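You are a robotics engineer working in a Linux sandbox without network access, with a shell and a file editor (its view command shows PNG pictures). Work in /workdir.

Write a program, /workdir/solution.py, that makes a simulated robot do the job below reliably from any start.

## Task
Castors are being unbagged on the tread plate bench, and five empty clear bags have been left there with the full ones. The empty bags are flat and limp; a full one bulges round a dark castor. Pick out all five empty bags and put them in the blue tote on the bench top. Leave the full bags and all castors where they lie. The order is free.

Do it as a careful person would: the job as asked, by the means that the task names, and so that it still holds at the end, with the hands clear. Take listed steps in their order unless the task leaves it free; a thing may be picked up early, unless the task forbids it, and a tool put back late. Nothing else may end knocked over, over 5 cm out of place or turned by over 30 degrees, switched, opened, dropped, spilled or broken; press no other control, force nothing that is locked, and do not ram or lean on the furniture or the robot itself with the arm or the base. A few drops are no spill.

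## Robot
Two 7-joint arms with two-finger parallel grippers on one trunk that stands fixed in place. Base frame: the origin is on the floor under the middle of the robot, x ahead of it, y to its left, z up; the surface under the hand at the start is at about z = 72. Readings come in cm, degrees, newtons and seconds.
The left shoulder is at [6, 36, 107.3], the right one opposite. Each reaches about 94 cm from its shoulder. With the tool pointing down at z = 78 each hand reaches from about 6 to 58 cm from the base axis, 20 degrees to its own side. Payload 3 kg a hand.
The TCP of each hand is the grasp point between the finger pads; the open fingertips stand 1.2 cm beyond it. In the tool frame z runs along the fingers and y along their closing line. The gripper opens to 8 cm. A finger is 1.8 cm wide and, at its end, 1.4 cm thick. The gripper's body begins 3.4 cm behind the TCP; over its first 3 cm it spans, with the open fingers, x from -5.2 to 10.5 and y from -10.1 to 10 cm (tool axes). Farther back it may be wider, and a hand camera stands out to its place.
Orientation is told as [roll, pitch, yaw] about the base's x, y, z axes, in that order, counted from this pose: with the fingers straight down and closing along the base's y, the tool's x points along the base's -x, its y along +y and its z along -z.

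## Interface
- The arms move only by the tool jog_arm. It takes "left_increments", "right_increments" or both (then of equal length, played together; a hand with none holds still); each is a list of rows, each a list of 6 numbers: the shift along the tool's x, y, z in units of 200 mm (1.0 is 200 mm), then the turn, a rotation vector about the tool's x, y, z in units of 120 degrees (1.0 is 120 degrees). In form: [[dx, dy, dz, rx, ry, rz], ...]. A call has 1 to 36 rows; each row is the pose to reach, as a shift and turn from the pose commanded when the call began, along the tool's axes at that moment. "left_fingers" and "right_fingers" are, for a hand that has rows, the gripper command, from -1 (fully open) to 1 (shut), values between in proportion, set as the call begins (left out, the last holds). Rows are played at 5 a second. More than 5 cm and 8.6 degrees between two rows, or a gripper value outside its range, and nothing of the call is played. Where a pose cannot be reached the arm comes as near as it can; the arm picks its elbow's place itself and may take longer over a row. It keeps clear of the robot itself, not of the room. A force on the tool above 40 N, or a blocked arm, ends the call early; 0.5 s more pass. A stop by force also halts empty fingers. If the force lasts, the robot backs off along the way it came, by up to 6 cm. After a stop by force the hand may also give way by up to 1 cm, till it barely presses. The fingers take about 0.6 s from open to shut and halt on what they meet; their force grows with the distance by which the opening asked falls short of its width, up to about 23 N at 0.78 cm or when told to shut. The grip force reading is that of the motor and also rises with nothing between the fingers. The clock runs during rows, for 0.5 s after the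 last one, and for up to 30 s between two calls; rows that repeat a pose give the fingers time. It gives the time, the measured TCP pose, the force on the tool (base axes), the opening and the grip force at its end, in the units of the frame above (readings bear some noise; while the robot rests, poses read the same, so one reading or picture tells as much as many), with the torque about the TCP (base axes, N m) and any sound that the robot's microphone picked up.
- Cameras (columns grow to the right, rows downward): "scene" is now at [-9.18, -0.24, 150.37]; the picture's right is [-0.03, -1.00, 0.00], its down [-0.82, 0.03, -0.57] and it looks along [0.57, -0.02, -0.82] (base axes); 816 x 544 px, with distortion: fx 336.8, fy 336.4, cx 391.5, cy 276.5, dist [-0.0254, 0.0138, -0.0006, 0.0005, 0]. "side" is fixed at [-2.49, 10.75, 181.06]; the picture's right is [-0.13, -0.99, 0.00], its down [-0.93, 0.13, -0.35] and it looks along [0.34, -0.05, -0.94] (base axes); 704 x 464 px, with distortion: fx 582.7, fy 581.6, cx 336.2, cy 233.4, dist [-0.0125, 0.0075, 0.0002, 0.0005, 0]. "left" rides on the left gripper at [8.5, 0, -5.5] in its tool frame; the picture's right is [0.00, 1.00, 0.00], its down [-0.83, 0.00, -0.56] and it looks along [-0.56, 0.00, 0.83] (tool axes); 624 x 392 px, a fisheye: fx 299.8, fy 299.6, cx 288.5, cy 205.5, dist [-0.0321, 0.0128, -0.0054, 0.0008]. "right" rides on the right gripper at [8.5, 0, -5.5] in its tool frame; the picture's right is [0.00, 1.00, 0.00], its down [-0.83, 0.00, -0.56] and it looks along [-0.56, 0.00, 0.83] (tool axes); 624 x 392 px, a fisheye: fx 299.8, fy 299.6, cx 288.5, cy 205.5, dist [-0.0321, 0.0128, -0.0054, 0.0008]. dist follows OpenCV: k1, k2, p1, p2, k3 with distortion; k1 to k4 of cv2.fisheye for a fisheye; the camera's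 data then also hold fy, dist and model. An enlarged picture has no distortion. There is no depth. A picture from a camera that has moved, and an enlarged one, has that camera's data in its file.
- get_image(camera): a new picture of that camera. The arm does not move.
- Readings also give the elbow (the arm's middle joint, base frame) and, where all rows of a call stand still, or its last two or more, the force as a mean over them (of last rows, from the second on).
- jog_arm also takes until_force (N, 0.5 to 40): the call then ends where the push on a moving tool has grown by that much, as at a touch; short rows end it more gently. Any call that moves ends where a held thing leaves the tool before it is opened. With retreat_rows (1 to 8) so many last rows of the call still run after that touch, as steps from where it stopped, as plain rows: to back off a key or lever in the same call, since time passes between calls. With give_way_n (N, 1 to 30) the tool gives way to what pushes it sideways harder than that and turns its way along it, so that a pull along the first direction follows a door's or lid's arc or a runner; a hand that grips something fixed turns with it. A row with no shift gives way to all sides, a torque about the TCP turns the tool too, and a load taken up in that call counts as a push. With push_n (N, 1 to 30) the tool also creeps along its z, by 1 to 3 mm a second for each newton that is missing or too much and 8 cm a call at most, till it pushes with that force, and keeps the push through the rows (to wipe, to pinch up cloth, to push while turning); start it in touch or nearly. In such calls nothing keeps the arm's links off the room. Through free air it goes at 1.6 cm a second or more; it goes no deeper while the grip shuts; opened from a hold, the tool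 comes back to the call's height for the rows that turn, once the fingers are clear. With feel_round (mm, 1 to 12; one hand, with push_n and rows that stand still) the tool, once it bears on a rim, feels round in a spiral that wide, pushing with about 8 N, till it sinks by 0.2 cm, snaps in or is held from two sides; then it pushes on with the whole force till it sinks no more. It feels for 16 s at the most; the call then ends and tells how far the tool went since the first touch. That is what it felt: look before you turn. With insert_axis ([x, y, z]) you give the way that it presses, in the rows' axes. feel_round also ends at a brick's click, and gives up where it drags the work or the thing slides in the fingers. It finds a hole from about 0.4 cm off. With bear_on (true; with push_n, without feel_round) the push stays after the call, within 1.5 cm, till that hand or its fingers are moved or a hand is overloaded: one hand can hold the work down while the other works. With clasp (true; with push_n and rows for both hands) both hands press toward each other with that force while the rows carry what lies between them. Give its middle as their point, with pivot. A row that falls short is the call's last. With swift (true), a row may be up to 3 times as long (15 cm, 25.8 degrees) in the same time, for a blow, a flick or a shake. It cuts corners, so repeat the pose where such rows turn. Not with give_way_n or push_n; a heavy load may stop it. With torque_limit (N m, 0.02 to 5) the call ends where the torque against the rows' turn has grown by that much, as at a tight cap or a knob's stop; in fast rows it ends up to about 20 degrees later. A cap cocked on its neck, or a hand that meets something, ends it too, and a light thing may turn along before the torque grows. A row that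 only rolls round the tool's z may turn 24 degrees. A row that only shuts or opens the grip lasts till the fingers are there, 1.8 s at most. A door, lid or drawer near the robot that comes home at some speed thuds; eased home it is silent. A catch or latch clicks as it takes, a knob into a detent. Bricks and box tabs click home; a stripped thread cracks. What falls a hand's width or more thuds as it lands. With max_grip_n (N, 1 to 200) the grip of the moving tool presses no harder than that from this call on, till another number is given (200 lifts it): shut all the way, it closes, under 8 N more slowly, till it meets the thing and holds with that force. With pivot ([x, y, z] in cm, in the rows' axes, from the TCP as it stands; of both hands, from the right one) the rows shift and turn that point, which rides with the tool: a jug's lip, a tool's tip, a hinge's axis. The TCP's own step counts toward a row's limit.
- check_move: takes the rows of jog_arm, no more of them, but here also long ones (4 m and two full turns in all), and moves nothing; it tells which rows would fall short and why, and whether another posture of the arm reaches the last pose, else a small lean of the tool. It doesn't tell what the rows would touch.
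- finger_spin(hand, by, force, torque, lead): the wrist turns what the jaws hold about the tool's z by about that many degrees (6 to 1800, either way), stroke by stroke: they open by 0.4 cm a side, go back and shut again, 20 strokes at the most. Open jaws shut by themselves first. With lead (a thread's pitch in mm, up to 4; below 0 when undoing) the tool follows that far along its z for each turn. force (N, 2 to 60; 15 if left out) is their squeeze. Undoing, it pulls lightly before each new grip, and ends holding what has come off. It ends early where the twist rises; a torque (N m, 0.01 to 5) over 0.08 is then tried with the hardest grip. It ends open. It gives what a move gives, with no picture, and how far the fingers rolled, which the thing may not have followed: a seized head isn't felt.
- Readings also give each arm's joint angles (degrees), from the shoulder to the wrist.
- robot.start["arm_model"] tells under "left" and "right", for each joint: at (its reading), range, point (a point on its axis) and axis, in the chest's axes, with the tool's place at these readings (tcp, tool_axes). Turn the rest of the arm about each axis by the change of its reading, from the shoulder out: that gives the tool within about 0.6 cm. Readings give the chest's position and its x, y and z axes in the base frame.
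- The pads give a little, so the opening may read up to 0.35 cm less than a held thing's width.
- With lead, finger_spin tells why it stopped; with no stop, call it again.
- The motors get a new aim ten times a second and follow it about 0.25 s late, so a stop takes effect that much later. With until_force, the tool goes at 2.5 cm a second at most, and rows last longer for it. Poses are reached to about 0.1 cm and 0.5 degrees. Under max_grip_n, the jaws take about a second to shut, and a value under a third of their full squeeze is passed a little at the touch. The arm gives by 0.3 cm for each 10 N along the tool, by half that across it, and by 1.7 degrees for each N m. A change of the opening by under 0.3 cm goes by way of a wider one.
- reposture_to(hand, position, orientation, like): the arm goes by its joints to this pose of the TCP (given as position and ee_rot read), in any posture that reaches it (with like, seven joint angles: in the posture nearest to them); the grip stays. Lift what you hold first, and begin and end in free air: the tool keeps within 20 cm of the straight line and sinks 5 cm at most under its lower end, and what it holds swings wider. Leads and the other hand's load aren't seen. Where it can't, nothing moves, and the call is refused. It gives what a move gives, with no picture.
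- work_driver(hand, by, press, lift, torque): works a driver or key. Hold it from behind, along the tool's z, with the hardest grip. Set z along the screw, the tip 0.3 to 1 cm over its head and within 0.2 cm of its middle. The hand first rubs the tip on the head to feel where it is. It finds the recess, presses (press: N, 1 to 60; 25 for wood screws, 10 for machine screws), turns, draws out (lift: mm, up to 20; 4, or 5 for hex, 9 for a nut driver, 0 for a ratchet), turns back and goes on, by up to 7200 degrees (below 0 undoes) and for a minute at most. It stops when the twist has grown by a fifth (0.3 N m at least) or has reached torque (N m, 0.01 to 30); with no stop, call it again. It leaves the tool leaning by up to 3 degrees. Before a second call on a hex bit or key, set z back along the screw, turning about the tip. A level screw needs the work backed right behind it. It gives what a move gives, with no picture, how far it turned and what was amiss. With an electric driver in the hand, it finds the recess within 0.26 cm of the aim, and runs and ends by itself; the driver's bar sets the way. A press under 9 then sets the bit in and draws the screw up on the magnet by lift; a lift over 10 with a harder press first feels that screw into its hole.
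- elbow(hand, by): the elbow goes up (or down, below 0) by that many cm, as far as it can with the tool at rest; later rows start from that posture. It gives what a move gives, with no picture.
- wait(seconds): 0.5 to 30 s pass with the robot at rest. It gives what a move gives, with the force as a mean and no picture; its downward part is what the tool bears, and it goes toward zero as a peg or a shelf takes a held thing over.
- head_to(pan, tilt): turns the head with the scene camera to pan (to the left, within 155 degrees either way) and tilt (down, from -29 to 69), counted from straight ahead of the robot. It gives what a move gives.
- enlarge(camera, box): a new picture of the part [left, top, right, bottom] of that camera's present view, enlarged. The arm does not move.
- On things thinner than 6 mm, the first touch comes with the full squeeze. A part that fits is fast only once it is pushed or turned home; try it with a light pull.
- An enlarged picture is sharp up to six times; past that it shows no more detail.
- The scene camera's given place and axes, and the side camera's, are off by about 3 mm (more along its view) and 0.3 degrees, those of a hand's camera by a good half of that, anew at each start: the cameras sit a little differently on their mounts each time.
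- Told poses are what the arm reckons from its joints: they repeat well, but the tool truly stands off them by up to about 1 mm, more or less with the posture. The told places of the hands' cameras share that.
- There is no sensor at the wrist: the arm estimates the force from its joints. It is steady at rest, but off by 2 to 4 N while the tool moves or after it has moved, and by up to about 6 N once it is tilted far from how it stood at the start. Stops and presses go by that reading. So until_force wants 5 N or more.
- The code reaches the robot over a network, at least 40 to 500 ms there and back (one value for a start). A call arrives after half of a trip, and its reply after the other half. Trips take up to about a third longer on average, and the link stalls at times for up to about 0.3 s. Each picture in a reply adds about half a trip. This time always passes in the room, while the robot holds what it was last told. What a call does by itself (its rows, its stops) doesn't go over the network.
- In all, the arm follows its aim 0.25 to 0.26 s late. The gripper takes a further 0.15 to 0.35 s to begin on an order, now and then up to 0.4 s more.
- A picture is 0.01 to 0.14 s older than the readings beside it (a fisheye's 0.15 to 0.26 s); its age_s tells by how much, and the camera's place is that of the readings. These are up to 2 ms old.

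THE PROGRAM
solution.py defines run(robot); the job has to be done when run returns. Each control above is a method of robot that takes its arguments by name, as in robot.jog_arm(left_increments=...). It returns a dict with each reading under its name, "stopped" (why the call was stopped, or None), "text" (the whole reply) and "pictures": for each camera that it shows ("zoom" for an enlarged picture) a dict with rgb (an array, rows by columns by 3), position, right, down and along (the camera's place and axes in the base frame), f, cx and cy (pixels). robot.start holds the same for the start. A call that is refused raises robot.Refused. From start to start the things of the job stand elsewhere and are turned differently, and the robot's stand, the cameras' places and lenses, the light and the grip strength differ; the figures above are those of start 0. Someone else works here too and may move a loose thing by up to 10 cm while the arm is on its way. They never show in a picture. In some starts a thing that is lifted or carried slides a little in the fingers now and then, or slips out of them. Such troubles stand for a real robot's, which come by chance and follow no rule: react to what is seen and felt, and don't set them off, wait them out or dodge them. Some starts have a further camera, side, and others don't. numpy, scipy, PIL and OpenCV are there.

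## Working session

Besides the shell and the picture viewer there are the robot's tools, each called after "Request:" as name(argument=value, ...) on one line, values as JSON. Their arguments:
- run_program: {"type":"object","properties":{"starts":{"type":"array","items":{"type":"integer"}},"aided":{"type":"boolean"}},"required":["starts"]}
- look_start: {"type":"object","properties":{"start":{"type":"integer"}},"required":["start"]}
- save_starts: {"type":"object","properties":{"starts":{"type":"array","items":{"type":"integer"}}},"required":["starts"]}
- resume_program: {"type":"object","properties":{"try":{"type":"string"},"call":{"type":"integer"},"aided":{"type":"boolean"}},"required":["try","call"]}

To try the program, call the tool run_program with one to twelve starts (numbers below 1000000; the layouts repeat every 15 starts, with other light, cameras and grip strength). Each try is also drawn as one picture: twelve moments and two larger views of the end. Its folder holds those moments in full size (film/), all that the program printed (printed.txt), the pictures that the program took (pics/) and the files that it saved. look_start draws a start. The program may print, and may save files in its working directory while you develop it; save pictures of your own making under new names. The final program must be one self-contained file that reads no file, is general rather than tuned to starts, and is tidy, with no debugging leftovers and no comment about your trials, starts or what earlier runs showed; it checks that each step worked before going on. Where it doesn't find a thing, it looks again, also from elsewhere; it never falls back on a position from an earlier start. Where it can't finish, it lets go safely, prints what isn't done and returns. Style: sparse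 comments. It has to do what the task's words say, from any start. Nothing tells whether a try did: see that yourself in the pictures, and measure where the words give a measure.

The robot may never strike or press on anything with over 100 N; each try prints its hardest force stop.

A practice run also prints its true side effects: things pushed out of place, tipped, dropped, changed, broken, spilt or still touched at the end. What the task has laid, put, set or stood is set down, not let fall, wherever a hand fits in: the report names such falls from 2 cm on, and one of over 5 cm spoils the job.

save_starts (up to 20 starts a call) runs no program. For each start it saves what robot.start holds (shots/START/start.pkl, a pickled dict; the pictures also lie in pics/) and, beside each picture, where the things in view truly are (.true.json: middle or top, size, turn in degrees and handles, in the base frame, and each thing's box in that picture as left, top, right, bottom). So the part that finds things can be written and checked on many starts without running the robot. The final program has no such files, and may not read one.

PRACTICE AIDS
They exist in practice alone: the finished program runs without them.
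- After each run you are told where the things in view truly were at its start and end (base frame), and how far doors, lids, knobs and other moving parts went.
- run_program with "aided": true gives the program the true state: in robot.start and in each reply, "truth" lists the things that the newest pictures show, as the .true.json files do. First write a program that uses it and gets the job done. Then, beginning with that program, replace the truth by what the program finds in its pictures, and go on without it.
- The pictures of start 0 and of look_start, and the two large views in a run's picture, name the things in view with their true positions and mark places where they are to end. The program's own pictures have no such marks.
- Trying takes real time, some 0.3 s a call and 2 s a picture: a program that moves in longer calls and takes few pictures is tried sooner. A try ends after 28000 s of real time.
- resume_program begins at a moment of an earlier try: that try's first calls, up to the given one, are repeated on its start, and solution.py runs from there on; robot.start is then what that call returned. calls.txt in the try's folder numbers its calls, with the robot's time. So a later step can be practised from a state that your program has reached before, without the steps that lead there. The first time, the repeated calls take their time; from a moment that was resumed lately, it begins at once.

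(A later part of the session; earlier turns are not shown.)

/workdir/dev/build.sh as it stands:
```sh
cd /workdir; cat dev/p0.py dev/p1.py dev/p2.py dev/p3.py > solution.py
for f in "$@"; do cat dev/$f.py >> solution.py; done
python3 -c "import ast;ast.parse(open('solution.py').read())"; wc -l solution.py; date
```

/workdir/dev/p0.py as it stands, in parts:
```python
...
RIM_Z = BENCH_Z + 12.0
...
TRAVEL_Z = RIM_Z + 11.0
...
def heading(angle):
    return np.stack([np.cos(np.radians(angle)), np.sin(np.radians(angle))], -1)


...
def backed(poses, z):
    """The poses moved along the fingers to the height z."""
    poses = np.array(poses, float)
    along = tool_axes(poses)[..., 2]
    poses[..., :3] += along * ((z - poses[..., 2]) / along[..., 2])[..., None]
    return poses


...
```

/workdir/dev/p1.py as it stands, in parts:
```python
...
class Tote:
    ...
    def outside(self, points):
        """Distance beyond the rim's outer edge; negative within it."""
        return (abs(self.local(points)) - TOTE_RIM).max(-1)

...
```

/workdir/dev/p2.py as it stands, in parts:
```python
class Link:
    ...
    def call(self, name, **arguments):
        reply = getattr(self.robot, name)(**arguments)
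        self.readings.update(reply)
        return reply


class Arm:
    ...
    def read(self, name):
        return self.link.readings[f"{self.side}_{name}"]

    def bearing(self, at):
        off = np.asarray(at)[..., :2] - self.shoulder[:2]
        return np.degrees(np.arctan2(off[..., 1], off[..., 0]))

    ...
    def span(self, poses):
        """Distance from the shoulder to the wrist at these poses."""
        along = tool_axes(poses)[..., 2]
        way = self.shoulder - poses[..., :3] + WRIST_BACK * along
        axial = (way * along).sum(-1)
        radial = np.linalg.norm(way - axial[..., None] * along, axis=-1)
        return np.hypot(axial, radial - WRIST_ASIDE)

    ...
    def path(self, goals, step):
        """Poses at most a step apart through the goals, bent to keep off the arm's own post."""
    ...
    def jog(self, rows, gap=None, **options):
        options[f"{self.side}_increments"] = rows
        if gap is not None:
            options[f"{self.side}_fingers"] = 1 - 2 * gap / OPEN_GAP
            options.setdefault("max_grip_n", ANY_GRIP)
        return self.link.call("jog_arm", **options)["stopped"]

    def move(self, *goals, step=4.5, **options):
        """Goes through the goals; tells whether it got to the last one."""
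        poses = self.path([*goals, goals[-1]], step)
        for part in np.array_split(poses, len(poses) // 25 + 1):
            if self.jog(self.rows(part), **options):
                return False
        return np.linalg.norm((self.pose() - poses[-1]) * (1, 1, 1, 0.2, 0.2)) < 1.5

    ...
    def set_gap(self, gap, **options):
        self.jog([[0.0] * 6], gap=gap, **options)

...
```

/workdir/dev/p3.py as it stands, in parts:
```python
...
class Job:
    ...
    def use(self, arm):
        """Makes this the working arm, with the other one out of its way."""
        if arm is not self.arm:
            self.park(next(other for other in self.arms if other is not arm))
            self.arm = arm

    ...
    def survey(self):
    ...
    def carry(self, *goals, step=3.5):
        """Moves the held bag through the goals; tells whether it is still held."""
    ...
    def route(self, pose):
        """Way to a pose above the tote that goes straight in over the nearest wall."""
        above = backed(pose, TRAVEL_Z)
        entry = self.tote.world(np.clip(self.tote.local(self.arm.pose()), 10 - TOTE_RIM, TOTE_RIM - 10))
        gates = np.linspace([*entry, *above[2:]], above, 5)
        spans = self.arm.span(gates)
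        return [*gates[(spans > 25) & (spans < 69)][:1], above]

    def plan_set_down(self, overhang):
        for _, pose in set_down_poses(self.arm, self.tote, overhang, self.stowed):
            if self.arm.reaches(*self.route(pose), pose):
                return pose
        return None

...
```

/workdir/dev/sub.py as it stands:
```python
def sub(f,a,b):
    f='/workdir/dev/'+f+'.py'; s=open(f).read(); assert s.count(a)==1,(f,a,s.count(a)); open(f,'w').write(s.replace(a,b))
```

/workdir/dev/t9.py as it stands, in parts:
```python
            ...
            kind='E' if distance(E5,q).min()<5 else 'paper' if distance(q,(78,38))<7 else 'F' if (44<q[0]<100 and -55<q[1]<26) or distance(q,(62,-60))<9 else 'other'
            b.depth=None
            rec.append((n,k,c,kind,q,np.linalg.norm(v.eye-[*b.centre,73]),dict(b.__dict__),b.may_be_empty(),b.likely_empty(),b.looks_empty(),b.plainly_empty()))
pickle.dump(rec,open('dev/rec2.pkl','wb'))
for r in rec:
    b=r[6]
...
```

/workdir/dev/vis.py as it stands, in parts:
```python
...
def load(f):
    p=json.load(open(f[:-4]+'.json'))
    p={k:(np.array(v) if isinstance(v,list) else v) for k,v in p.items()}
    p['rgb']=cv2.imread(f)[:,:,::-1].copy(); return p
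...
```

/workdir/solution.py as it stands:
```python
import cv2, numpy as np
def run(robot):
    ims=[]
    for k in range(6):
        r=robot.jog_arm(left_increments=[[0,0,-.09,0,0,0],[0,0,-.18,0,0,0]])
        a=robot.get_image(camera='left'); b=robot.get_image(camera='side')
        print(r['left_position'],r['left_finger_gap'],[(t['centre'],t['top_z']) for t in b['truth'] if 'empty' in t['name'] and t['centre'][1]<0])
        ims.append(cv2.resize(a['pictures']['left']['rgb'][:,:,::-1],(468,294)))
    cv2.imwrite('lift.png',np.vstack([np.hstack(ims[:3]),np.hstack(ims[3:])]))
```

Request:
resume_program(try="runs/010_start2107", call=81, aided=true)

```text
start 2107: the program ran to its end; ended at 171 s after 18 calls; force stops 0; side effects: empty bag is still touched; picture: runs/011_start2107/film.png
truly, at the start (base frame, cm): leftmost empty polythene bag of the heap middle [36.3, 11.8, 73.0]; blue tote middle [40.6, 39.1, 78.0], turned 95.0 degrees; empty polythene bag middle [26.6, -0.3, 72.9]; empty polythene bag middle [36.5, -13.8, 73.0]; empty polythene bag middle [26.7, -25.7, 72.9]; frontmost empty polythene bag of the heap middle [37.3, -33.7, 73.1]; front left full polythene bag of the heap middle [53.1, 8.3, 74.1]; castor wheel middle [52.0, 7.8, 73.6], turned to -0.1 degrees (shut 0.0, open 360.0); castor fork middle [52.8, 5.9, 74.0], turned to -1.6 degrees (shut 0.0, open 360.0); castor out of the front left bag of the heap middle [53.1, 4.0, 74.5], turned 176.0 degrees; bagged castor middle [64.8, 14.2, 74.5], turned 92.0 degrees; full polythene bag middle [66.1, 14.6, 74.2]; castor fork middle [66.7, 14.7, 74.0], turned to -1.9 degrees (shut 0.0, open 360.0); castor wheel middle [68.6, 15.7, 73.6], turned to -0.1 degrees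 (shut 0.0, open 360.0); bagged castor middle [56.5, -18.8, 74.5], turned -95.0 degrees; castor out of the front-row bag second from the ri middle [53.3, -30.2, 74.5], turned -89.0 degrees
truly, at the end (base frame, cm): leftmost empty polythene bag of the heap middle [53.4, 41.9, 73.5]; blue tote middle [40.6, 39.1, 78.0], turned 95.0 degrees; empty polythene bag middle [46.2, 45.7, 73.6]; empty polythene bag middle [44.9, 35.2, 73.9]; empty polythene bag middle [28.1, -25.1, 94.5]; frontmost empty polythene bag of the heap middle [35.6, -31.5, 73.0]; castor wheel middle [49.6, -31.7, 73.6], turned to -0.4 degrees (shut 0.0, open 360.0); castor fork middle [51.4, -30.8, 74.0], turned to -2.6 degrees (shut 0.0, open 360.0); front-row full polythene bag second from the right middle [52.3, -30.6, 74.0]; castor out of the front-row bag second from the ri middle [53.3, -30.2, 74.5], turned -89.0 degrees; castor wheel middle [52.6, -19.9, 73.6], turned to -0.0 degrees (shut 0.0, open 360.0); full polythene bag middle [52.1, -18.9, 74.0]; castor fork middle [54.5, -19.2, 74.0], turned to -2.2 degrees (shut 0.0, open 360.0); bagged castor middle [50.0, -42.2, 74.5], turned 90.0 degrees; full polythene bag middle [51.3, -41.8, 74.0]; bagged castor middle [56.5, -18.8, 74.5], turned -95.0 degrees
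truly, parts that move: castor wheel turns from 0 (shut) to 360 (open) degrees: -0.1 at the start, -0.1 to -0.1 on the way, -0.1 at the end; castor fork turns from 0 (shut) to 360 (open) degrees: -1.6 at the start, -1.6 to -1.6 on the way, -1.6 at the end; castor fork turns from 0 (shut) to 360 (open) degrees: -1.9 at the start, -1.9 to -1.9 on the way, -1.9 at the end; castor wheel turns from 0 (shut) to 360 (open) degrees: -0.1 at the start, -0.1 to -0.1 on the way, -0.1 at the end; castor fork turns from 0 (shut) to 360 (open) degrees: -1.2 at the start, -1.2 to -1.2 on the way, -1.2 at the end; castor wheel turns from 0 (shut) to 360 (open) degrees: -0 at the start, -0 to -0 on the way, -0 at the end; tool drawer slides from 0 (shut) to 340 (open) mm: 0 at the start, 0 to 0 on the way, 0 at the end; castor wheel turns from 0 (shut) to 360 (open) degrees: -0.4 at the start, -0.4 to -0.4 on the way, -0.4 at the end
[27.91, -25.39, 77.23] 0.17 [([28.2, -25.2, 76.6], 79.6), ([35.5, -32.0, 73.4], 76.2)]
[27.93, -25.33, 80.78] 0.17 [([28.2, -25.1, 80.0], 83.1), ([35.5, -31.7, 73.8], 78.4)]
[27.94, -25.36, 84.46] 0.17 [([28.2, -25.1, 83.7], 86.7), ([35.6, -31.5, 73.0], 74.1)]
[27.89, -25.42, 88.08] 0.17 [([28.1, -25.1, 87.3], 90.4), ([35.6, -31.5, 73.0], 74.1)]
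[27.91, -25.34, 91.63] 0.17 [([28.1, -25.0, 90.8], 93.9), ([35.6, -31.5, 73.0], 74.1)]
[27.91, -25.45, 95.21] 0.17 [([28.1, -25.1, 94.5], 97.6), ([35.6, -31.5, 73.0], 74.1)]
```

```bash
cd /workdir && python3 - <<'E'
import sys; sys.path.insert(0,'dev')
from sub import sub
sub('p3','''        return self.carry(backed(pose, TRAVEL_Z), step=2.5)
''','''        # Slowly at first, so that a neighbour lying on its edge slides off.
        return self.carry(backed(pose, RIM_Z), step=0.8) and self.carry(backed(pose, TRAVEL_Z), step=2.5)
''')
E
cat > dev/x2.py <<'E'

_stow=Job.stow; _D=[0]
def stow(self,bag):
    _D[0]+=1
    key=round(self.tote.centre[1])
    plan={38:(-1.2,8),39:(2,20),42:(4.5,-8),36:(-3.5,0.3)}
    outs=plan[min(plan,key=lambda k:abs(k-self.tote.centre[1]))] if not hasattr(self,'outs') else self.outs
    self.outs=outs
    if _D[0] in(1,4):
        want=outs[_D[0]//4]
        pose=self.plan_set_down((0,0)); P=self.arm.path(self.route(pose),.2)
        p=P[np.argmax(self.tote.outside(P)<want)]
        self.arm.move(p); self.arm.set_gap(3); self.arm.jog([[0]*6]*3); self.arm.set_gap(0)
        print('TESTDROP',want,p.round(1),self.arm.read('finger_gap'))
    return _stow(self,bag)
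Job.stow=stow
E
sh dev/build.sh x2 dbg
```

```text
896 solution.py
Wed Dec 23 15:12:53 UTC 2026
```

Request:
run_program(starts=[0,7,11,13], aided=true)

```text
start 0: the program ran to its end; ended at 275 s after 152 calls; force stops 0; side effects: none; picture: runs/012_start0/film.png
truly, at the start (base frame, cm): leftmost empty polythene bag of the heap middle [36.3, 11.8, 73.0]; blue tote middle [48.8, 38.0, 78.0], turned -90.0 degrees; empty polythene bag middle [26.6, -0.3, 72.9]; empty polythene bag middle [36.5, -13.8, 73.0]; empty polythene bag middle [26.7, -25.7, 72.9]; frontmost empty polythene bag of the heap middle [37.3, -33.7, 73.1]; castor out of the front-row bag second from the ri middle [53.3, -30.2, 74.5], turned -89.0 degrees; front-row full polythene bag second from the right middle [52.3, -30.6, 74.0]; castor fork middle [51.4, -30.8, 74.0], turned to -2.6 degrees (shut 0.0, open 360.0); full polythene bag middle [52.1, -18.9, 74.0]; bagged castor middle [56.5, -18.8, 74.5], turned -95.0 degrees; castor fork middle [54.5, -19.2, 74.0], turned to -2.2 degrees (shut 0.0, open 360.0); castor wheel middle [49.6, -31.7, 73.6], turned to -0.4 degrees (shut 0.0, open 360.0); castor wheel middle [52.6, -19.9, 73.6], turned to -0.0 degrees (shut 0.0, open 360.0); full polythene bag middle [51.3, -41.8, 74.0]; bagged castor middle [50.0, -42.2, 74.5], turned 90.0 degrees
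truly, at the end (base frame, cm): leftmost empty polythene bag of the heap middle [39.7, 29.3, 73.6]; blue tote middle [48.8, 38.0, 78.0], turned -90.0 degrees; empty polythene bag middle [60.9, 37.7, 73.6]; empty polythene bag middle [44.0, 40.9, 73.5]; empty polythene bag middle [35.7, 14.4, 73.3]; frontmost empty polythene bag of the heap middle [53.3, 42.3, 74.2]; full polythene bag middle [78.7, 2.0, 73.8]; bagged castor middle [67.4, 2.9, 74.5], turned -89.0 degrees; castor wheel middle [77.6, 1.4, 73.6], turned to -0.4 degrees (shut 0.0, open 360.0); castor fork middle [78.4, -0.4, 74.0], turned to -2.8 degrees (shut 0.0, open 360.0); castor wheel middle [79.1, 14.0, 73.6], turned to -0.0 degrees (shut 0.0, open 360.0); full polythene bag middle [81.6, 15.2, 74.0]; castor fork middle [80.9, 15.0, 74.0], turned to -1.7 degrees (shut 0.0, open 360.0); bagged castor middle [78.9, -2.4, 74.5], turned 178.0 degrees; full polythene bag middle [66.1, 14.6, 74.2]; full polythene bag middle [66.1, 2.5, 73.9]
truly, parts that move: castor fork turns from 0 (shut) to 360 (open) degrees: -2.6 at the start, -2.6 to -2.6 on the way, -2.6 at the end; castor fork turns from 0 (shut) to 360 (open) degrees: -2.2 at the start, -2.2 to -2.2 on the way, -2.2 at the end; castor wheel turns from 0 (shut) to 360 (open) degrees: -0.4 at the start, -0.4 to -0.4 on the way, -0.4 at the end; castor wheel turns from 0 (shut) to 360 (open) degrees: -0 at the start, -0 to -0 on the way, -0 at the end; castor fork turns from 0 (shut) to 360 (open) degrees: -1.9 at the start, -1.9 to -1.9 on the way, -1.9 at the end; castor wheel turns from 0 (shut) to 360 (open) degrees: -0.1 at the start, -0.1 to -0.1 on the way, -0.1 at the end; castor fork turns from 0 (shut) to 360 (open) degrees: -1.6 at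 the start, -1.6 to -1.6 on the way, -1.6 at the end; castor wheel turns from 0 (shut) to 360 (open) degrees: -0.1 at the start, -0.1 to -0.1 on the way, -0.1 at the end

start 7: the program ran to its end; ended at 338 s after 163 calls; force stops 0; side effects: none; picture: runs/012_start7/film.png
truly, at the start (base frame, cm): leftmost empty polythene bag of the heap middle [36.3, 11.8, 73.0]; blue tote middle [40.6, 39.1, 78.0], turned 95.0 degrees; empty polythene bag middle [26.6, -0.3, 72.9]; empty polythene bag middle [36.5, -13.8, 73.0]; empty polythene bag middle [26.7, -25.7, 72.9]; frontmost empty polythene bag of the heap middle [37.3, -33.7, 73.1]; bagged castor middle [56.5, -18.8, 74.5], turned -95.0 degrees; full polythene bag middle [52.1, -18.9, 74.0]; castor fork middle [54.5, -19.2, 74.0], turned to -2.2 degrees (shut 0.0, open 360.0); castor wheel middle [52.6, -19.9, 73.6], turned to -0.0 degrees (shut 0.0, open 360.0); castor out of the front-row bag second from the ri middle [53.3, -30.2, 74.5], turned -89.0 degrees; front-row full polythene bag second from the right middle [52.3, -30.6, 74.0]; full polythene bag middle [66.4, -21.0, 73.8]; castor fork middle [51.4, -30.8, 74.0], turned to -2.6 degrees (shut 0.0, open 360.0); bagged castor middle [59.9, -8.8, 74.5], turned 80.0 degrees; castor wheel middle [67.0, -22.1, 73.6], turned to -0.2 degrees (shut 0.0, open 360.0)
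truly, at the end (base frame, cm): leftmost empty polythene bag of the heap middle [51.0, 40.8, 74.1]; blue tote middle [40.6, 39.1, 78.0], turned 95.0 degrees; empty polythene bag middle [53.1, 35.9, 73.4]; empty polythene bag middle [43.5, 34.0, 73.5]; empty polythene bag middle [34.9, 40.4, 73.6]; frontmost empty polythene bag of the heap middle [41.8, 44.4, 73.5]
truly, parts that move: castor fork turns from 0 (shut) to 360 (open) degrees: -2.2 at the start, -2.2 to -2.2 on the way, -2.2 at the end; castor wheel turns from 0 (shut) to 360 (open) degrees: -0 at the start, -0 to -0 on the way, -0 at the end; castor fork turns from 0 (shut) to 360 (open) degrees: -2.6 at the start, -2.8 to -2.6 on the way, -2.8 at the end; castor wheel turns from 0 (shut) to 360 (open) degrees: -0.2 at the start, -0.2 to -0.2 on the way, -0.2 at the end; castor fork turns from 0 (shut) to 360 (open) degrees: -1.9 at the start, -1.9 to -1.9 on the way, -1.9 at the end; castor wheel turns from 0 (shut) to 360 (open) degrees: -0.1 at the start, -0.1 to -0.1 on the way, -0.1 at the end; castor wheel turns from 0 (shut) to 360 (open) degrees: -0.1 at the start, -0.1 to -0.1 on the way, -0.1 at the end; castor fork turns from 0 (shut) to 360 (open) degrees: -1.6 at the start, -1.8 to -1.6 on the way, -1.8 at the end

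start 11: the program ran to its end; ended at 658 s after 388 calls; force stops 0; side effects: none; picture: runs/012_start11/film.png
truly, at the start (base frame, cm): leftmost empty polythene bag of the heap middle [36.3, 11.8, 73.0]; blue tote middle [40.0, 41.8, 78.0], turned -90.0 degrees; empty polythene bag middle [26.6, -0.3, 72.9]; empty polythene bag middle [36.5, -13.8, 73.0]; empty polythene bag middle [26.7, -25.7, 72.9]; frontmost empty polythene bag of the heap middle [37.3, -33.7, 73.1]; bagged castor middle [56.5, -18.8, 74.5], turned -95.0 degrees; castor out of the front-row bag second from the ri middle [53.3, -30.2, 74.5], turned -89.0 degrees; full polythene bag middle [66.4, -21.0, 73.8]; castor wheel middle [67.0, -22.1, 73.6], turned to -0.2 degrees (shut 0.0, open 360.0); castor fork middle [54.5, -19.2, 74.0], turned to -2.2 degrees (shut 0.0, open 360.0); castor fork middle [68.9, -21.4, 74.0], turned to -3.0 degrees (shut 0.0, open 360.0); second-row full polythene bag second from the righ middle [66.2, -32.3, 73.7]; front-row full polythene bag second from the right middle [52.3, -30.6, 74.0]; full polythene bag middle [52.1, -18.9, 74.0]; bagged castor middle [70.9, -21.1, 74.5], turned -96.0 degrees
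truly, at the end (base frame, cm): leftmost empty polythene bag of the heap middle [41.6, 45.8, 74.8]; blue tote middle [40.0, 41.8, 78.0], turned -90.0 degrees; empty polythene bag middle [39.5, 46.8, 73.3]; empty polythene bag middle [49.9, 47.1, 73.4]; empty polythene bag middle [48.5, 35.8, 73.3]; frontmost empty polythene bag of the heap middle [42.6, 37.3, 74.0]; bagged castor middle [67.4, 2.9, 74.5], turned -89.0 degrees; full polythene bag middle [66.1, 2.5, 73.9]; castor fork middle [65.4, 2.4, 74.0], turned to -2.9 degrees (shut 0.0, open 360.0); castor wheel middle [63.6, 1.5, 73.6], turned to -0.4 degrees (shut 0.0, open 360.0); bagged castor middle [78.9, -2.4, 74.5], turned 178.0 degrees; castor fork middle [78.4, -0.4, 74.0], turned to -2.8 degrees (shut 0.0, open 360.0); castor wheel middle [77.6, 1.4, 73.6], turned to -0.4 degrees (shut 0.0, open 360.0); full polythene bag middle [78.7, 2.0, 73.8]; full polythene bag middle [64.3, -9.3, 74.1]; castor wheel middle [63.8, -8.1, 73.6], turned to 0.0 degrees (shut 0.0, open 360.0)
truly, parts that move: castor wheel turns from 0 (shut) to 360 (open) degrees: -0.2 at the start, -0.4 to -0.1 on the way, -0.4 at the end; castor fork turns from 0 (shut) to 360 (open) degrees: -2.2 at the start, -2.2 to -2.2 on the way, -2.2 at the end; castor fork turns from 0 (shut) to 360 (open) degrees: -3 at the start, -3 to -3 on the way, -3 at the end; castor wheel turns from 0 (shut) to 360 (open) degrees: -0.1 at the start, -0.1 to -0.1 on the way, -0.1 at the end; castor fork turns from 0 (shut) to 360 (open) degrees: -1.6 at the start, -1.6 to -1.6 on the way, -1.6 at the end; castor fork turns from 0 (shut) to 360 (open) degrees: -1.9 at the start, -1.9 to -1.9 on the way, -1.9 at the end; castor wheel turns from 0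 (shut) to 360 (open) degrees: -0.1 at the start, -0.1 to -0.1 on the way, -0.1 at the end; castor fork turns from 0 (shut) to 360 (open) degrees: -2.9 at the start, -2.9 to -2.9 on the way, -2.9 at the end

start 13: the program ran to its end; ended at 326 s after 169 calls; force stops 0; side effects: none; picture: runs/012_start13/film.png
truly, at the start (base frame, cm): leftmost empty polythene bag of the heap middle [41.3, 6.8, 73.0]; blue tote middle [54.5, 35.9, 78.0], turned -90.0 degrees; empty polythene bag middle [31.6, -5.3, 72.9]; empty polythene bag middle [41.5, -18.8, 73.0]; empty polythene bag middle [31.7, -30.6, 72.9]; frontmost empty polythene bag of the heap middle [42.3, -38.7, 73.1]; full polythene bag middle [57.1, -23.9, 74.0]; castor wheel middle [57.6, -24.9, 73.6], turned to -0.0 degrees (shut 0.0, open 360.0); castor fork middle [59.5, -24.1, 74.0], turned to -2.2 degrees (shut 0.0, open 360.0); front left full polythene bag of the heap middle [58.0, 3.3, 74.1]; bagged castor middle [61.5, -23.8, 74.5], turned -95.0 degrees; castor wheel middle [57.0, 2.8, 73.6], turned to -0.1 degrees (shut 0.0, open 360.0); castor out of the front-row bag second from the ri middle [58.3, -35.2, 74.5], turned -89.0 degrees; front-row full polythene bag second from the right middle [57.3, -35.6, 74.0]; castor fork middle [56.4, -35.7, 74.0], turned to -2.6 degrees (shut 0.0, open 360.0); castor fork middle [57.8, 0.9, 74.0], turned to -1.6 degrees (shut 0.0, open 360.0)
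truly, at the end (base frame, cm): leftmost empty polythene bag of the heap middle [41.5, 28.0, 74.0]; blue tote middle [54.5, 35.9, 78.0], turned -90.0 degrees; empty polythene bag middle [64.4, 32.7, 73.2]; empty polythene bag middle [45.1, 36.2, 73.5]; empty polythene bag middle [55.1, 41.1, 73.4]; frontmost empty polythene bag of the heap middle [53.3, 30.8, 74.0]; bagged castor middle [69.8, 9.2, 74.5], turned 92.0 degrees; full polythene bag middle [71.1, 9.6, 74.2]; castor fork middle [71.7, 9.7, 74.0], turned to -1.9 degrees (shut 0.0, open 360.0); bagged castor middle [72.4, -2.1, 74.5], turned -89.0 degrees; castor wheel middle [73.6, 10.7, 73.6], turned to -0.1 degrees (shut 0.0, open 360.0); full polythene bag middle [71.1, -2.5, 73.9]; castor fork middle [70.4, -2.6, 74.0], turned to -2.9 degrees (shut 0.0, open 360.0); castor wheel middle [68.6, -3.5, 73.6], turned to -0.4 degrees (shut 0.0, open 360.0); front left full polythene bag of the heap middle [58.0, 3.3, 74.1]; castor out of the front left bag of the heap middle [58.1, -1.0, 74.5], turned 176.0 degrees
truly, parts that move: castor wheel turns from 0 (shut) to 360 (open) degrees: -0 at the start, -0 to -0 on the way, -0 at the end; castor fork turns from 0 (shut) to 360 (open) degrees: -2.2 at the start, -2.2 to -2.2 on the way, -2.2 at the end; castor wheel turns from 0 (shut) to 360 (open) degrees: -0.1 at the start, -0.1 to -0.1 on the way, -0.1 at the end; castor fork turns from 0 (shut) to 360 (open) degrees: -2.6 at the start, -2.8 to -2.6 on the way, -2.8 at the end; castor fork turns from 0 (shut) to 360 (open) degrees: -1.6 at the start, -1.6 to -1.6 on the way, -1.6 at the end; castor fork turns from 0 (shut) to 360 (open) degrees: -1.9 at the start, -1.9 to -1.9 on the way, -1.9 at the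 end; castor wheel turns from 0 (shut) to 360 (open) degrees: -0.1 at the start, -0.1 to -0.1 on the way, -0.1 at the end; castor fork turns from 0 (shut) to 360 (open) degrees: -1.2 at the start, -1.2 to -1.2 on the way, -1.2 at the end
```

```bash
cd /workdir; for s in 0 7 11 13; do echo == $s; grep "TESTDROP\|TRUTH\|^# search\|^# fetch\|^# pinch.*False\|Not done\|All five\|Stopped\|passed its" runs/012_start$s/printed.txt | tail -n +7 | sed 's/ t[01]\.[0-9]*//g; s/^ *//' | cut -c1-110 | head -48; done
```

```text
== 0
TRUTH leftmost empty [36.3, 9.9, 82.0] 86.2 None
TRUTH leftmost empty [36.2, 9.9, 93.0] 97.2 None
TRUTH leftmost empty [38.1, 23.9, 92.9] 97.2 None
TRUTH leftmost empty [39.5, 28.1, 75.4] 82.1 None
TESTDROP -1.2 [ 38.2  24.4  95.  -14.7   0. ] 0.0
# fetch [Bag(35.9,11.8 a128 ang38 s0.038 f1.00 h0.00 P)] -> False 
TRUTH empty polythen [26.5, -0.4, 83.2] 86.8 None
TRUTH empty polythen [26.6, -0.4, 94.3] 97.9 None
TRUTH empty polythen [59.0, 38.5, 94.0] 97.6 None
TRUTH empty polythen [57.8, 38.0, 86.2] 89.8 None
TRUTH empty polythen [57.8, 38.0, 74.0] 77.6 None
# fetch [Bag(26.0,-0.4 a135 ang120 s0.032 f1.00 h0.00 P)] -> True 
TRUTH empty polythen [36.6, -13.7, 83.4] 85.9 None
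TRUTH empty polythen [36.6, -13.7, 94.3] 96.8 None
TRUTH empty polythen [45.9, 38.1, 94.1] 96.7 None
TRUTH empty polythen [45.2, 38.0, 86.2] 88.8 None
TRUTH empty polythen [45.1, 38.1, 74.3] 76.8 None
# fetch [Bag(36.2,-14.0 a132 ang75 s0.048 f0.90 h0.00 P)] -> True 
TRUTH empty polythen [27.0, -25.7, 83.3] 86.0 None
TRUTH empty polythen [27.0, -25.7, 94.1] 96.9 None
TRUTH empty polythen [36.0, 15.0, 94.0] 96.7 None
TESTDROP 8 [36.4 14.8 95.  31.4 -0.1] 0.0
# fetch [Bag(26.2,-25.8 a142 ang70 s0.029 f0.81 h0.07 P)] -> False 
TRUTH frontmost empt [36.1, -32.6, 83.3] 86.6 None
TRUTH frontmost empt [35.0, -31.4, 94.3] 97.6 None
TRUTH frontmost empt [39.0, 9.7, 94.3] 97.8 None
TRUTH frontmost empt [51.0, 41.8, 94.2] 97.8 None
TRUTH frontmost empt [51.3, 41.7, 86.2] 89.9 None
TRUTH empty polythen [44.1, 40.8, 73.5] 76.9 None
TRUTH frontmost empt [51.3, 41.8, 74.3] 77.7 None
TRUTH empty polythen [61.2, 38.0, 73.8] 77.1 None
TRUTH frontmost empt [53.9, 42.3, 74.0] 77.0 None
# fetch [Bag(37.0,-33.6 a130 ang90 s0.048 f0.85 h0.10 P)] -> True 
# search [] -> False 
# fetch [Bag(66.0,3.0 a131 ang173 s0.099 f0.82 h0.00)] -> False 
# fetch [Bag(69.0,14.2 a82 ang1 s0.086 f0.43 h0.37)] -> False 
# fetch [Bag(83.5,15.0 a99 ang4 s0.082 f0.72 h0.00)] -> False 
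# fetch [Bag(53.2,8.1 a94 ang77 s0.093 f0.40 h0.31)] -> False 
# fetch [Bag(51.2,-30.3 a106 ang174 s0.114 f0.76 h0.00)] -> False 
# fetch [Bag(51.4,-5.9 a125 ang88 s0.110 f0.69 h0.00)] -> False 
# fetch [Bag(51.0,-18.4 a111 ang172 s0.110 f0.66 h0.00)] -> False 
# fetch [Bag(81.5,-0.8 a114 ang60 s0.109 f0.33 h0.27)] -> False 
Not done: 2 of the 5 empty bags could not be set down in the tote.
== 7
# pinch [Bag(36.0,12.0 a126 ang37 s0.037 f1.00 h0.00 P), 5.5, 0] -> False 
# fetch [Bag(36.6,11.9 a135 ang38 s0.034 f1.00 h0.00 P)] -> False 
TRUTH leftmost empty [35.8, 11.2, 83.3] 86.3 None
TRUTH leftmost empty [35.8, 11.2, 94.3] 97.2 None
TRUTH leftmost empty [38.2, 22.6, 94.2] 97.1 None
TRUTH leftmost empty [41.4, 19.4, 77.6] 84.5 None
TRUTH leftmost empty [42.2, 18.9, 73.1] 76.1 None
TESTDROP 2 [ 38.5  22.   95.  -20.2   0.1] 0.0
# fetch [Bag(36.1,12.0 a133 ang40 s0.018 f1.00 h0.00 P)] -> False 
TRUTH empty polythen [25.5, -0.7, 83.2] 85.9 None
TRUTH empty polythen [25.4, -0.8, 94.2] 96.9 None
TRUTH empty polythen [50.7, 39.2, 93.8] 96.5 None
TRUTH empty polythen [50.0, 38.8, 85.4] 88.3 None
TRUTH empty polythen [50.1, 38.7, 73.7] 76.3 None
# fetch [Bag(26.5,0.3 a138 ang121 s0.018 f1.00 h0.00 P)] -> True 
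TRUTH empty polythen [36.5, -13.7, 83.3] 86.0 None
TRUTH empty polythen [36.5, -13.7, 94.3] 97.0 None
TRUTH empty polythen [42.9, 34.9, 94.2] 96.9 None
TRUTH empty polythen [42.7, 35.1, 86.2] 88.9 None
TRUTH empty polythen [42.7, 35.2, 74.3] 76.7 None
TRUTH empty polythen [52.9, 38.6, 73.4] 76.9 None
# fetch [Bag(36.5,-13.5 a121 ang75 s0.039 f0.90 h0.00 P)] -> True 
TRUTH empty polythen [29.4, -24.5, 73.1] 75.5 None
TRUTH empty polythen [29.2, -24.5, 83.6] 86.1 None
TRUTH empty polythen [29.3, -24.4, 94.4] 97.0 None
TRUTH empty polythen [31.9, 3.9, 94.4] 97.5 None
TRUTH empty polythen [30.6, 0.2, 73.4] 75.8 None
TESTDROP 20 [ 31.9   3.3  95.  -51.5  -4.7] 0.0
# fetch [Bag(26.4,-25.4 a143 ang71 s0.032 f0.81 h0.06 P)] -> False 
TRUTH frontmost empt [36.8, -33.6, 83.2] 85.8 None
TRUTH frontmost empt [36.8, -33.6, 94.1] 96.7 None
TRUTH frontmost empt [39.0, 9.5, 94.2] 96.5 None
TRUTH frontmost empt [42.1, 43.9, 93.9] 96.4 None
TRUTH frontmost empt [42.2, 43.6, 86.0] 88.4 None
TRUTH frontmost empt [42.2, 43.7, 73.9] 76.3 None
# fetch [Bag(37.5,-34.1 a136 ang88 s0.048 f0.91 h0.00 P)] -> True 
# search [] -> True 
TRUTH empty polythen [31.0, 0.5, 83.2] 85.9 None
TRUTH empty polythen [30.9, 0.5, 94.1] 96.9 None
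TRUTH empty polythen [39.8, 39.8, 93.8] 96.5 None
TRUTH empty polythen [38.2, 39.3, 85.9] 88.6 None
TRUTH empty polythen [36.0, 39.2, 74.0] 76.5 None
# fetch [Bag(31.2,-0.0 a74 ang57 s0.060 f0.99 h0.00 H P)] -> True 
TRUTH leftmost empty [42.8, 18.4, 82.1] 85.4 None
TRUTH leftmost empty [42.7, 18.5, 93.0] 96.4 None
TRUTH leftmost empty [51.0, 41.5, 93.0] 96.4 None
TRUTH leftmost empty [50.6, 41.9, 74.0] 76.8 None
TRUTH empty polythen [53.1, 35.9, 73.5] 77.5 None
== 11
TRUTH leftmost empty [36.2, 11.4, 83.2] 87.3 None
TRUTH leftmost empty [36.2, 11.4, 94.2] 98.3 None
TRUTH leftmost empty [37.4, 22.1, 94.1] 98.5 None
TRUTH leftmost empty [39.2, 20.8, 73.4] 77.3 None
TESTDROP 4.5 [37.2 22.5 95.  36.1  0. ] 0.0
# fetch [Bag(36.7,12.0 a132 ang38 s0.035 f1.00 h0.00 P)] -> False 
TRUTH empty polythen [26.1, -0.4, 82.5] 85.8 None
TRUTH empty polythen [26.0, -0.4, 93.4] 96.8 None
TRUTH empty polythen [36.7, 24.6, 93.5] 97.0 None
TRUTH empty polythen [42.9, 46.2, 93.5] 97.0 None
TRUTH empty polythen [42.0, 46.2, 85.4] 88.8 None
TRUTH empty polythen [42.1, 46.3, 78.1] 81.4 None
TRUTH empty polythen [42.1, 46.2, 73.9] 76.8 None
# fetch [Bag(27.1,-0.6 a123 ang120 s0.017 f0.80 h0.20 P)] -> True 
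TRUTH empty polythen [36.7, -13.5, 83.4] 86.1 None
TRUTH empty polythen [36.6, -13.6, 94.3] 97.2 None
TRUTH empty polythen [49.1, 42.4, 94.1] 96.7 None
TRUTH empty polythen [49.3, 42.4, 86.2] 88.8 None
TRUTH empty polythen [49.4, 42.3, 74.2] 76.6 None
TRUTH empty polythen [49.7, 45.5, 73.8] 76.7 None
# fetch [Bag(36.9,-13.7 a121 ang75 s0.044 f0.90 h0.00 P)] -> True 
TRUTH empty polythen [30.2, -25.0, 72.9] 76.8 None
TRUTH empty polythen [29.5, -24.8, 81.5] 87.4 None
TRUTH empty polythen [29.5, -24.8, 92.5] 98.4 None
TRUTH empty polythen [39.4, 35.3, 91.9] 96.6 None
TRUTH empty polythen [46.2, 35.8, 73.7] 76.1 None
TESTDROP -8 [ 38.6  35.2  95.  -90.4  -0. ] 0.0
# fetch [Bag(26.4,-25.7 a143 ang71 s0.025 f0.86 h0.03 P)] -> False 
TRUTH frontmost empt [37.1, -31.6, 83.4] 86.0 None
TRUTH frontmost empt [37.1, -31.5, 94.4] 97.1 None
TRUTH frontmost empt [42.0, 37.5, 94.2] 96.9 None
TRUTH frontmost empt [41.7, 37.7, 86.4] 89.0 None
TRUTH frontmost empt [41.6, 37.8, 74.4] 76.7 None
TRUTH empty polythen [49.3, 35.8, 73.3] 76.4 None
# fetch [Bag(37.7,-33.7 a132 ang90 s0.061 f0.92 h0.00 P)] -> True 
# search [] -> True 
TRUTH leftmost empty [38.9, 20.3, 83.2] 87.0 None
TRUTH leftmost empty [38.9, 20.1, 94.0] 96.8 None
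# fetch [Bag(40.4,21.0 a116 ang59 s0.073 f0.86 h0.14 P)] -> True 
# search [] -> True 
# fetch [Bag(66.2,2.8 a136 ang174 s0.074 f0.82 h0.00 P)] -> False 
# search [] -> True 
# fetch [Bag(66.1,2.8 a134 ang173 s0.076 f0.81 h0.00 P)] -> False 
# search [] -> True 
# fetch [Bag(66.0,2.8 a133 ang173 s0.076 f0.81 h0.00 P)] -> False 
# search [] -> True 
# fetch [Bag(66.1,2.9 a134 ang172 s0.074 f0.81 h0.00 P)] -> False 
# search [] -> True 
== 13
TRUTH leftmost empty [40.8, 6.4, 83.6] 88.0 None
TRUTH leftmost empty [40.7, 6.4, 94.4] 98.9 None
TRUTH leftmost empty [43.5, 23.6, 94.4] 98.9 None
TRUTH leftmost empty [44.0, 25.9, 76.4] 82.4 None
TRUTH leftmost empty [43.7, 27.7, 74.1] 77.9 None
TESTDROP -3.5 [44.1 24.2 95.   2.   0. ] 0.0
# fetch [Bag(41.2,6.3 a132 ang38 s0.027 f0.98 h0.02 P)] -> False 
TRUTH empty polythen [30.6, -5.3, 82.5] 85.4 None
TRUTH empty polythen [30.7, -5.3, 93.4] 96.4 None
TRUTH empty polythen [63.8, 35.3, 93.0] 96.1 None
TRUTH empty polythen [63.4, 35.2, 85.0] 88.0 None
TRUTH empty polythen [63.6, 34.9, 73.6] 75.9 None
# fetch [Bag(32.1,-5.0 a126 ang121 s0.020 f0.84 h0.16 P)] -> True 
TRUTH empty polythen [41.6, -18.3, 83.2] 87.1 None
TRUTH empty polythen [41.6, -18.3, 94.1] 98.1 None
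TRUTH empty polythen [51.2, 35.9, 94.1] 97.7 None
TRUTH empty polythen [51.3, 35.6, 86.1] 89.9 None
TRUTH empty polythen [51.3, 35.5, 74.1] 77.6 None
# fetch [Bag(41.8,-18.3 a120 ang75 s0.046 f0.90 h0.00 P)] -> True 
TRUTH empty polythen [33.6, -30.2, 83.0] 86.1 None
TRUTH empty polythen [33.7, -30.2, 94.0] 97.0 None
TRUTH empty polythen [43.0, 20.9, 94.0] 97.0 None
TRUTH empty polythen [41.9, 17.2, 77.4] 84.4 None
TRUTH empty polythen [42.1, 15.0, 73.4] 76.5 None
TESTDROP 0.3 [ 42.9  20.3  95.  -91.4  -0. ] 0.0
# fetch [Bag(31.9,-30.6 a141 ang69 s0.026 f0.88 h0.00 P)] -> False 
TRUTH frontmost empt [40.3, -33.8, 83.7] 88.0 None
TRUTH frontmost empt [39.4, -29.8, 94.5] 98.7 None
TRUTH frontmost empt [57.8, 31.4, 93.7] 96.8 None
TRUTH frontmost empt [57.9, 31.8, 85.9] 89.0 None
TRUTH frontmost empt [58.0, 31.8, 74.3] 76.9 None
TRUTH empty polythen [48.1, 36.4, 73.5] 77.6 None
TRUTH frontmost empt [55.0, 31.9, 74.4] 77.4 None
# fetch [Bag(42.2,-38.6 a122 ang43 s0.052 f0.79 h0.00 P)] -> True 
# search [] -> True 
TRUTH empty polythen [40.1, 12.2, 82.9] 85.1 None
TRUTH empty polythen [38.9, 8.4, 93.9] 96.1 None
TRUTH empty polythen [56.6, 41.6, 92.6] 95.9 None
TRUTH empty polythen [56.8, 40.6, 84.8] 88.1 None
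TRUTH empty polythen [56.5, 40.7, 73.6] 75.9 None
TRUTH empty polythen [45.1, 36.2, 73.5] 77.4 None
# fetch [Bag(42.3,12.8 a62 ang85 s0.086 f0.74 h0.25 H P)] -> True 
# search [] -> False 
# fetch [Bag(59.5,2.8 a120 ang161 s0.051 f0.50 h0.00)] -> False 
# fetch [Bag(91.1,11.2 a92 ang6 s0.097 f0.57 h0.21)] -> False 
# fetch [Bag(55.5,-34.7 a60 ang14 s0.100 f0.44 h0.23)] -> False 
# fetch [Bag(64.5,-36.4 a101 ang78 s0.026 f0.39 h0.26)] -> False 
# fetch [Bag(65.2,-48.3 a77 ang90 s0.046 f0.34 h0.34)] -> False 
```

```bash
cd /workdir && python3 dev/t9.py runs/012_* > dev/o.txt; python3 - <<'E'
import pickle,numpy as np
R=pickle.load(open('/workdir/dev/rec2.pkl','rb'))
f=lambda r:print(r[:3],r[4].round(),'d%d a%d s%.3f t%.3f c%.2f f%.2f h%.2f'%(r[5],*[r[6][k] for k in('area','shade','tint','contrast','free','hidden')]))
S=[r for r in R if r[3]=='F' and r[5]<36 and r[6]['area']>80 and r[6]['hidden']<.35 and r[6]['free']>.25]
print(len(S)); 
for r in sorted(S,key=lambda r:r[6]['shade'])[:8]: f(r)
print('dropped bag, start 0')
for r in R:
    if r[0]==0 and r[1]>75 and np.hypot(*(r[4]-(35.7,14.4)))<6: f(r)
E
tail -n 3050 runs/012_start11/printed.txt | grep . | tail -3 | cut -c1-200; grep -c "^# pinch" runs/012_*/printed.txt
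```

```text
118
(13, 161, 'left') [ 60. -31.] d34 a101 s0.026 t1.085 c2.81 f0.39 h0.26
(11, 261, 'left') [53.  8.] d30 a106 s0.082 t1.069 c2.55 f0.44 h0.29
(0, 136, 'left') [53.  8.] d31 a94 s0.093 t1.062 c2.92 f0.40 h0.31
(11, 227, 'left') [66.  2.] d30 a135 s0.096 t1.066 c2.59 f0.90 h0.00
(11, 384, 'left') [ 60. -21.] d28 a94 s0.096 t1.072 c2.70 f0.33 h0.00
(13, 168, 'left') [53.  9.] d31 a116 s0.097 t1.091 c2.55 f0.74 h0.00
(11, 261, 'left') [66.  2.] d30 a131 s0.098 t1.074 c2.53 f0.90 h0.00
(11, 227, 'left') [52.  9.] d31 a121 s0.099 t1.080 c2.40 f0.74 h0.00
dropped bag, start 0
(0, 93, 'scene') [36. 14.] d91 a81 s0.064 t1.073 c2.70 f1.00 h0.00
(0, 100, 'left') [36. 13.] d53 a80 s0.101 t1.069 c2.39 f0.79 h0.21
(0, 104, 'scene') [36. 14.] d90 a82 s0.070 t1.077 c2.55 f1.00 h0.00
(0, 106, 'scene') [36. 14.] d91 a82 s0.066 t1.080 c2.62 f1.00 h0.00
(0, 108, 'scene') [36. 14.] d93 a81 s0.053 t1.084 c2.61 f0.88 h0.12
(0, 112, 'left') [36. 14.] d50 a89 s0.075 t1.059 c2.46 f0.82 h0.18
(0, 114, 'left') [36. 14.] d48 a83 s0.071 t1.081 c2.55 f1.00 h0.00
(0, 123, 'right') [35. 15.] d66 a85 s0.081 t1.063 c2.54 f0.93 h0.07
(0, 125, 'right') [35. 15.] d55 a82 s0.078 t1.078 c2.41 f1.00 h0.00
(0, 127, 'right') [35. 15.] d57 a80 s0.070 t1.073 c2.52 f0.86 h0.14
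(0, 134, 'scene') [36. 14.] d91 a81 s0.073 t1.074 c2.95 f1.00 h0.00
(0, 137, 'scene') [36. 14.] d91 a80 s0.066 t1.079 c3.19 f1.00 h0.00
(0, 140, 'scene') [36. 14.] d91 a80 s0.069 t1.076 c3.18 f1.00 h0.00
(0, 142, 'left') [36. 14.] d32 a92 s0.135 t1.085 c2.77 f0.86 h0.14
(0, 143, 'scene') [36. 14.] d91 a81 s0.071 t1.072 c2.97 f1.00 h0.00
(0, 147, 'left') [35. 15.] d39 a87 s0.148 t1.095 c3.00 f1.00 h0.00
(0, 152, 'scene') [36. 14.] d91 a80 s0.080 t1.076 c3.07 f1.00 h0.00
# fetch [Bag(78.6,-12.2 a127 ang1 s0.113 t1.03 f0.53 h0.00)] -> False 
# put_back [] -> None 
Not done: 1 of the 5 empty bags could not be set down in the tote.
runs/012_start0/printed.txt:5
runs/012_start11/printed.txt:6
runs/012_start13/printed.txt:6
runs/012_start7/printed.txt:8
```

```bash
cd /workdir && python3 - <<'E'
s=open('dev/t9.py').read()
s=s.replace("            b.depth=None\n","""            i,j=((b.centre-MAP_CORNER)/CELL).astype(int); crop=None
            if b.free>.2 and b.area>55 and kind in('E','F','other') and min(i,j)>=44:
                w=np.s_[i-44:i+44,j-44:j+44]; crop=(v.rgb[w].clip(0,255).astype('u1'),v.matt[w].astype('f2'),b.depth[w].astype('f2'))
            b.depth=crop
""").replace("for r in rec:","for r in []:")
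open('dev/t10.py','w').write(s)
E
(python3 dev/t10.py runs/012_* runs/010_* runs/007_*; cp dev/rec2.pkl dev/rec3.pkl) ; python3 - <<'E'
import pickle,numpy as np,cv2
R=pickle.load(open('/workdir/dev/rec3.pkl','rb'))
ok=lambda r:r[6]['depth'] is not None and r[6]['depth'][0].shape[:2]==(88,88)
F=sorted([r for r in R if ok(r) and r[3]=='F' and r[5]<36 and r[6]['area']>80 and r[6]['hidden']<.35 and r[6]['free']>.25],key=lambda r:r[6]['shade'])[:8]
E=sorted([r for r in R if ok(r) and r[3]=='E' and r[5]<40 and r[6]['hidden']<.2],key=lambda r:-r[6]['shade'])[:16]
def t(r):
    rgb,m,d=r[6]['depth']; im=cv2.resize(rgb[:,:,::-1],None,fx=2,fy=2,interpolation=cv2.INTER_CUBIC)
    cv2.drawContours(im,cv2.findContours(cv2.resize((d>0).astype('u1'),None,fx=2,fy=2),1,1)[0],-1,(0,255,255),1)
    cv2.putText(im,'%d/%d %.3f a%d'%(r[0],r[1],r[6]['shade'],r[6]['area']),(2,12),0,.42,(0,0,255),1); return im
cv2.imwrite('/workdir/dev/g.png',np.vstack([np.hstack([t(r) for r in S]) for S in (F,E[:8],E[8:])]))
E
```

```text
(no output)
```

View /workdir/dev/g.png

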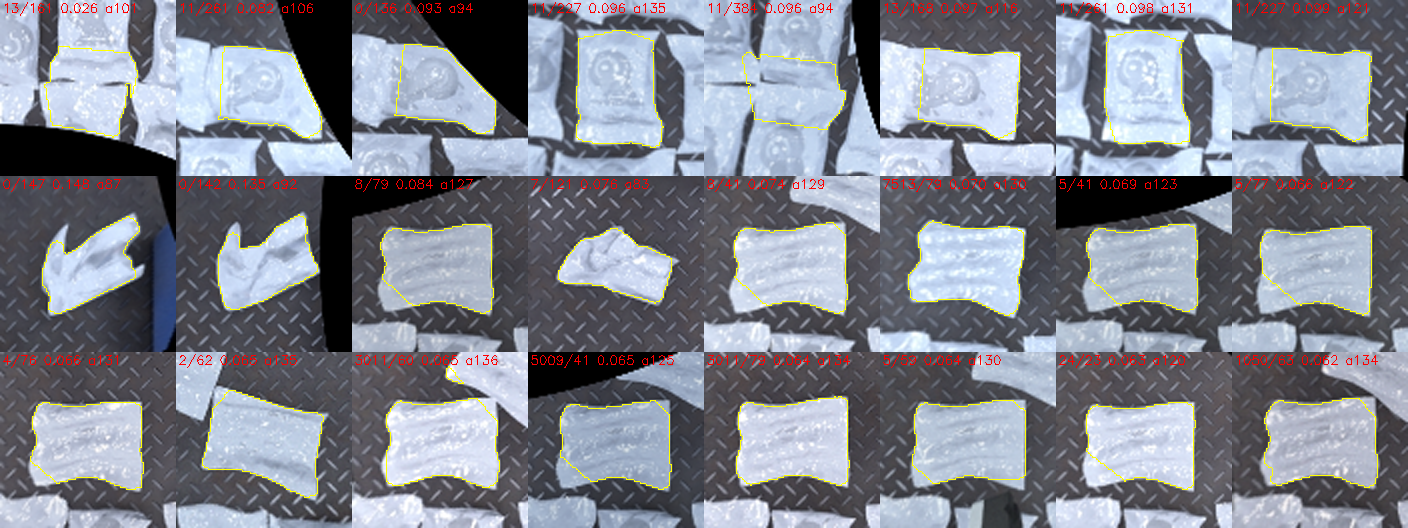

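```bash
cd /workdir && cat > dev/x3.py <<'E'

def run(robot):
    job=Job(robot); job.survey()
    e=[t for t in robot.start['truth'] if t['name'].startswith('frontmost')][0]; o=np.array(e['centre'][:2])-(37.3,-33.7)
    P=np.array([(36.3,11.8),(26.6,-.3),(36.5,-13.8),(26.7,-25.7),(37.3,-33.7),(52.3,-30.6),(60,-31),(60,-21),(52.1,-18.9),(51.4,-6.1),(53,8.3),(66,2.5),(66,14.6)])+o
    arm=job.arms[0 if o[1]>-20 else 1]; job.use(arm)
    for p in P:
        above=np.array([*p,TRAVEL_Z,arm.bearing(p),0])
        if not 25<arm.span(above)<70: continue
        arm.move(above-[*(4*heading(above[3])),0,0,0],gap=5.5); job.link.call('get_image',camera=arm.side)
        arm.move(above); job.link.call('get_image',camera=arm.side)
E
sh dev/build.sh x3 dbg
```

```text
891 solution.py
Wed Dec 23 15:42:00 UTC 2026
```

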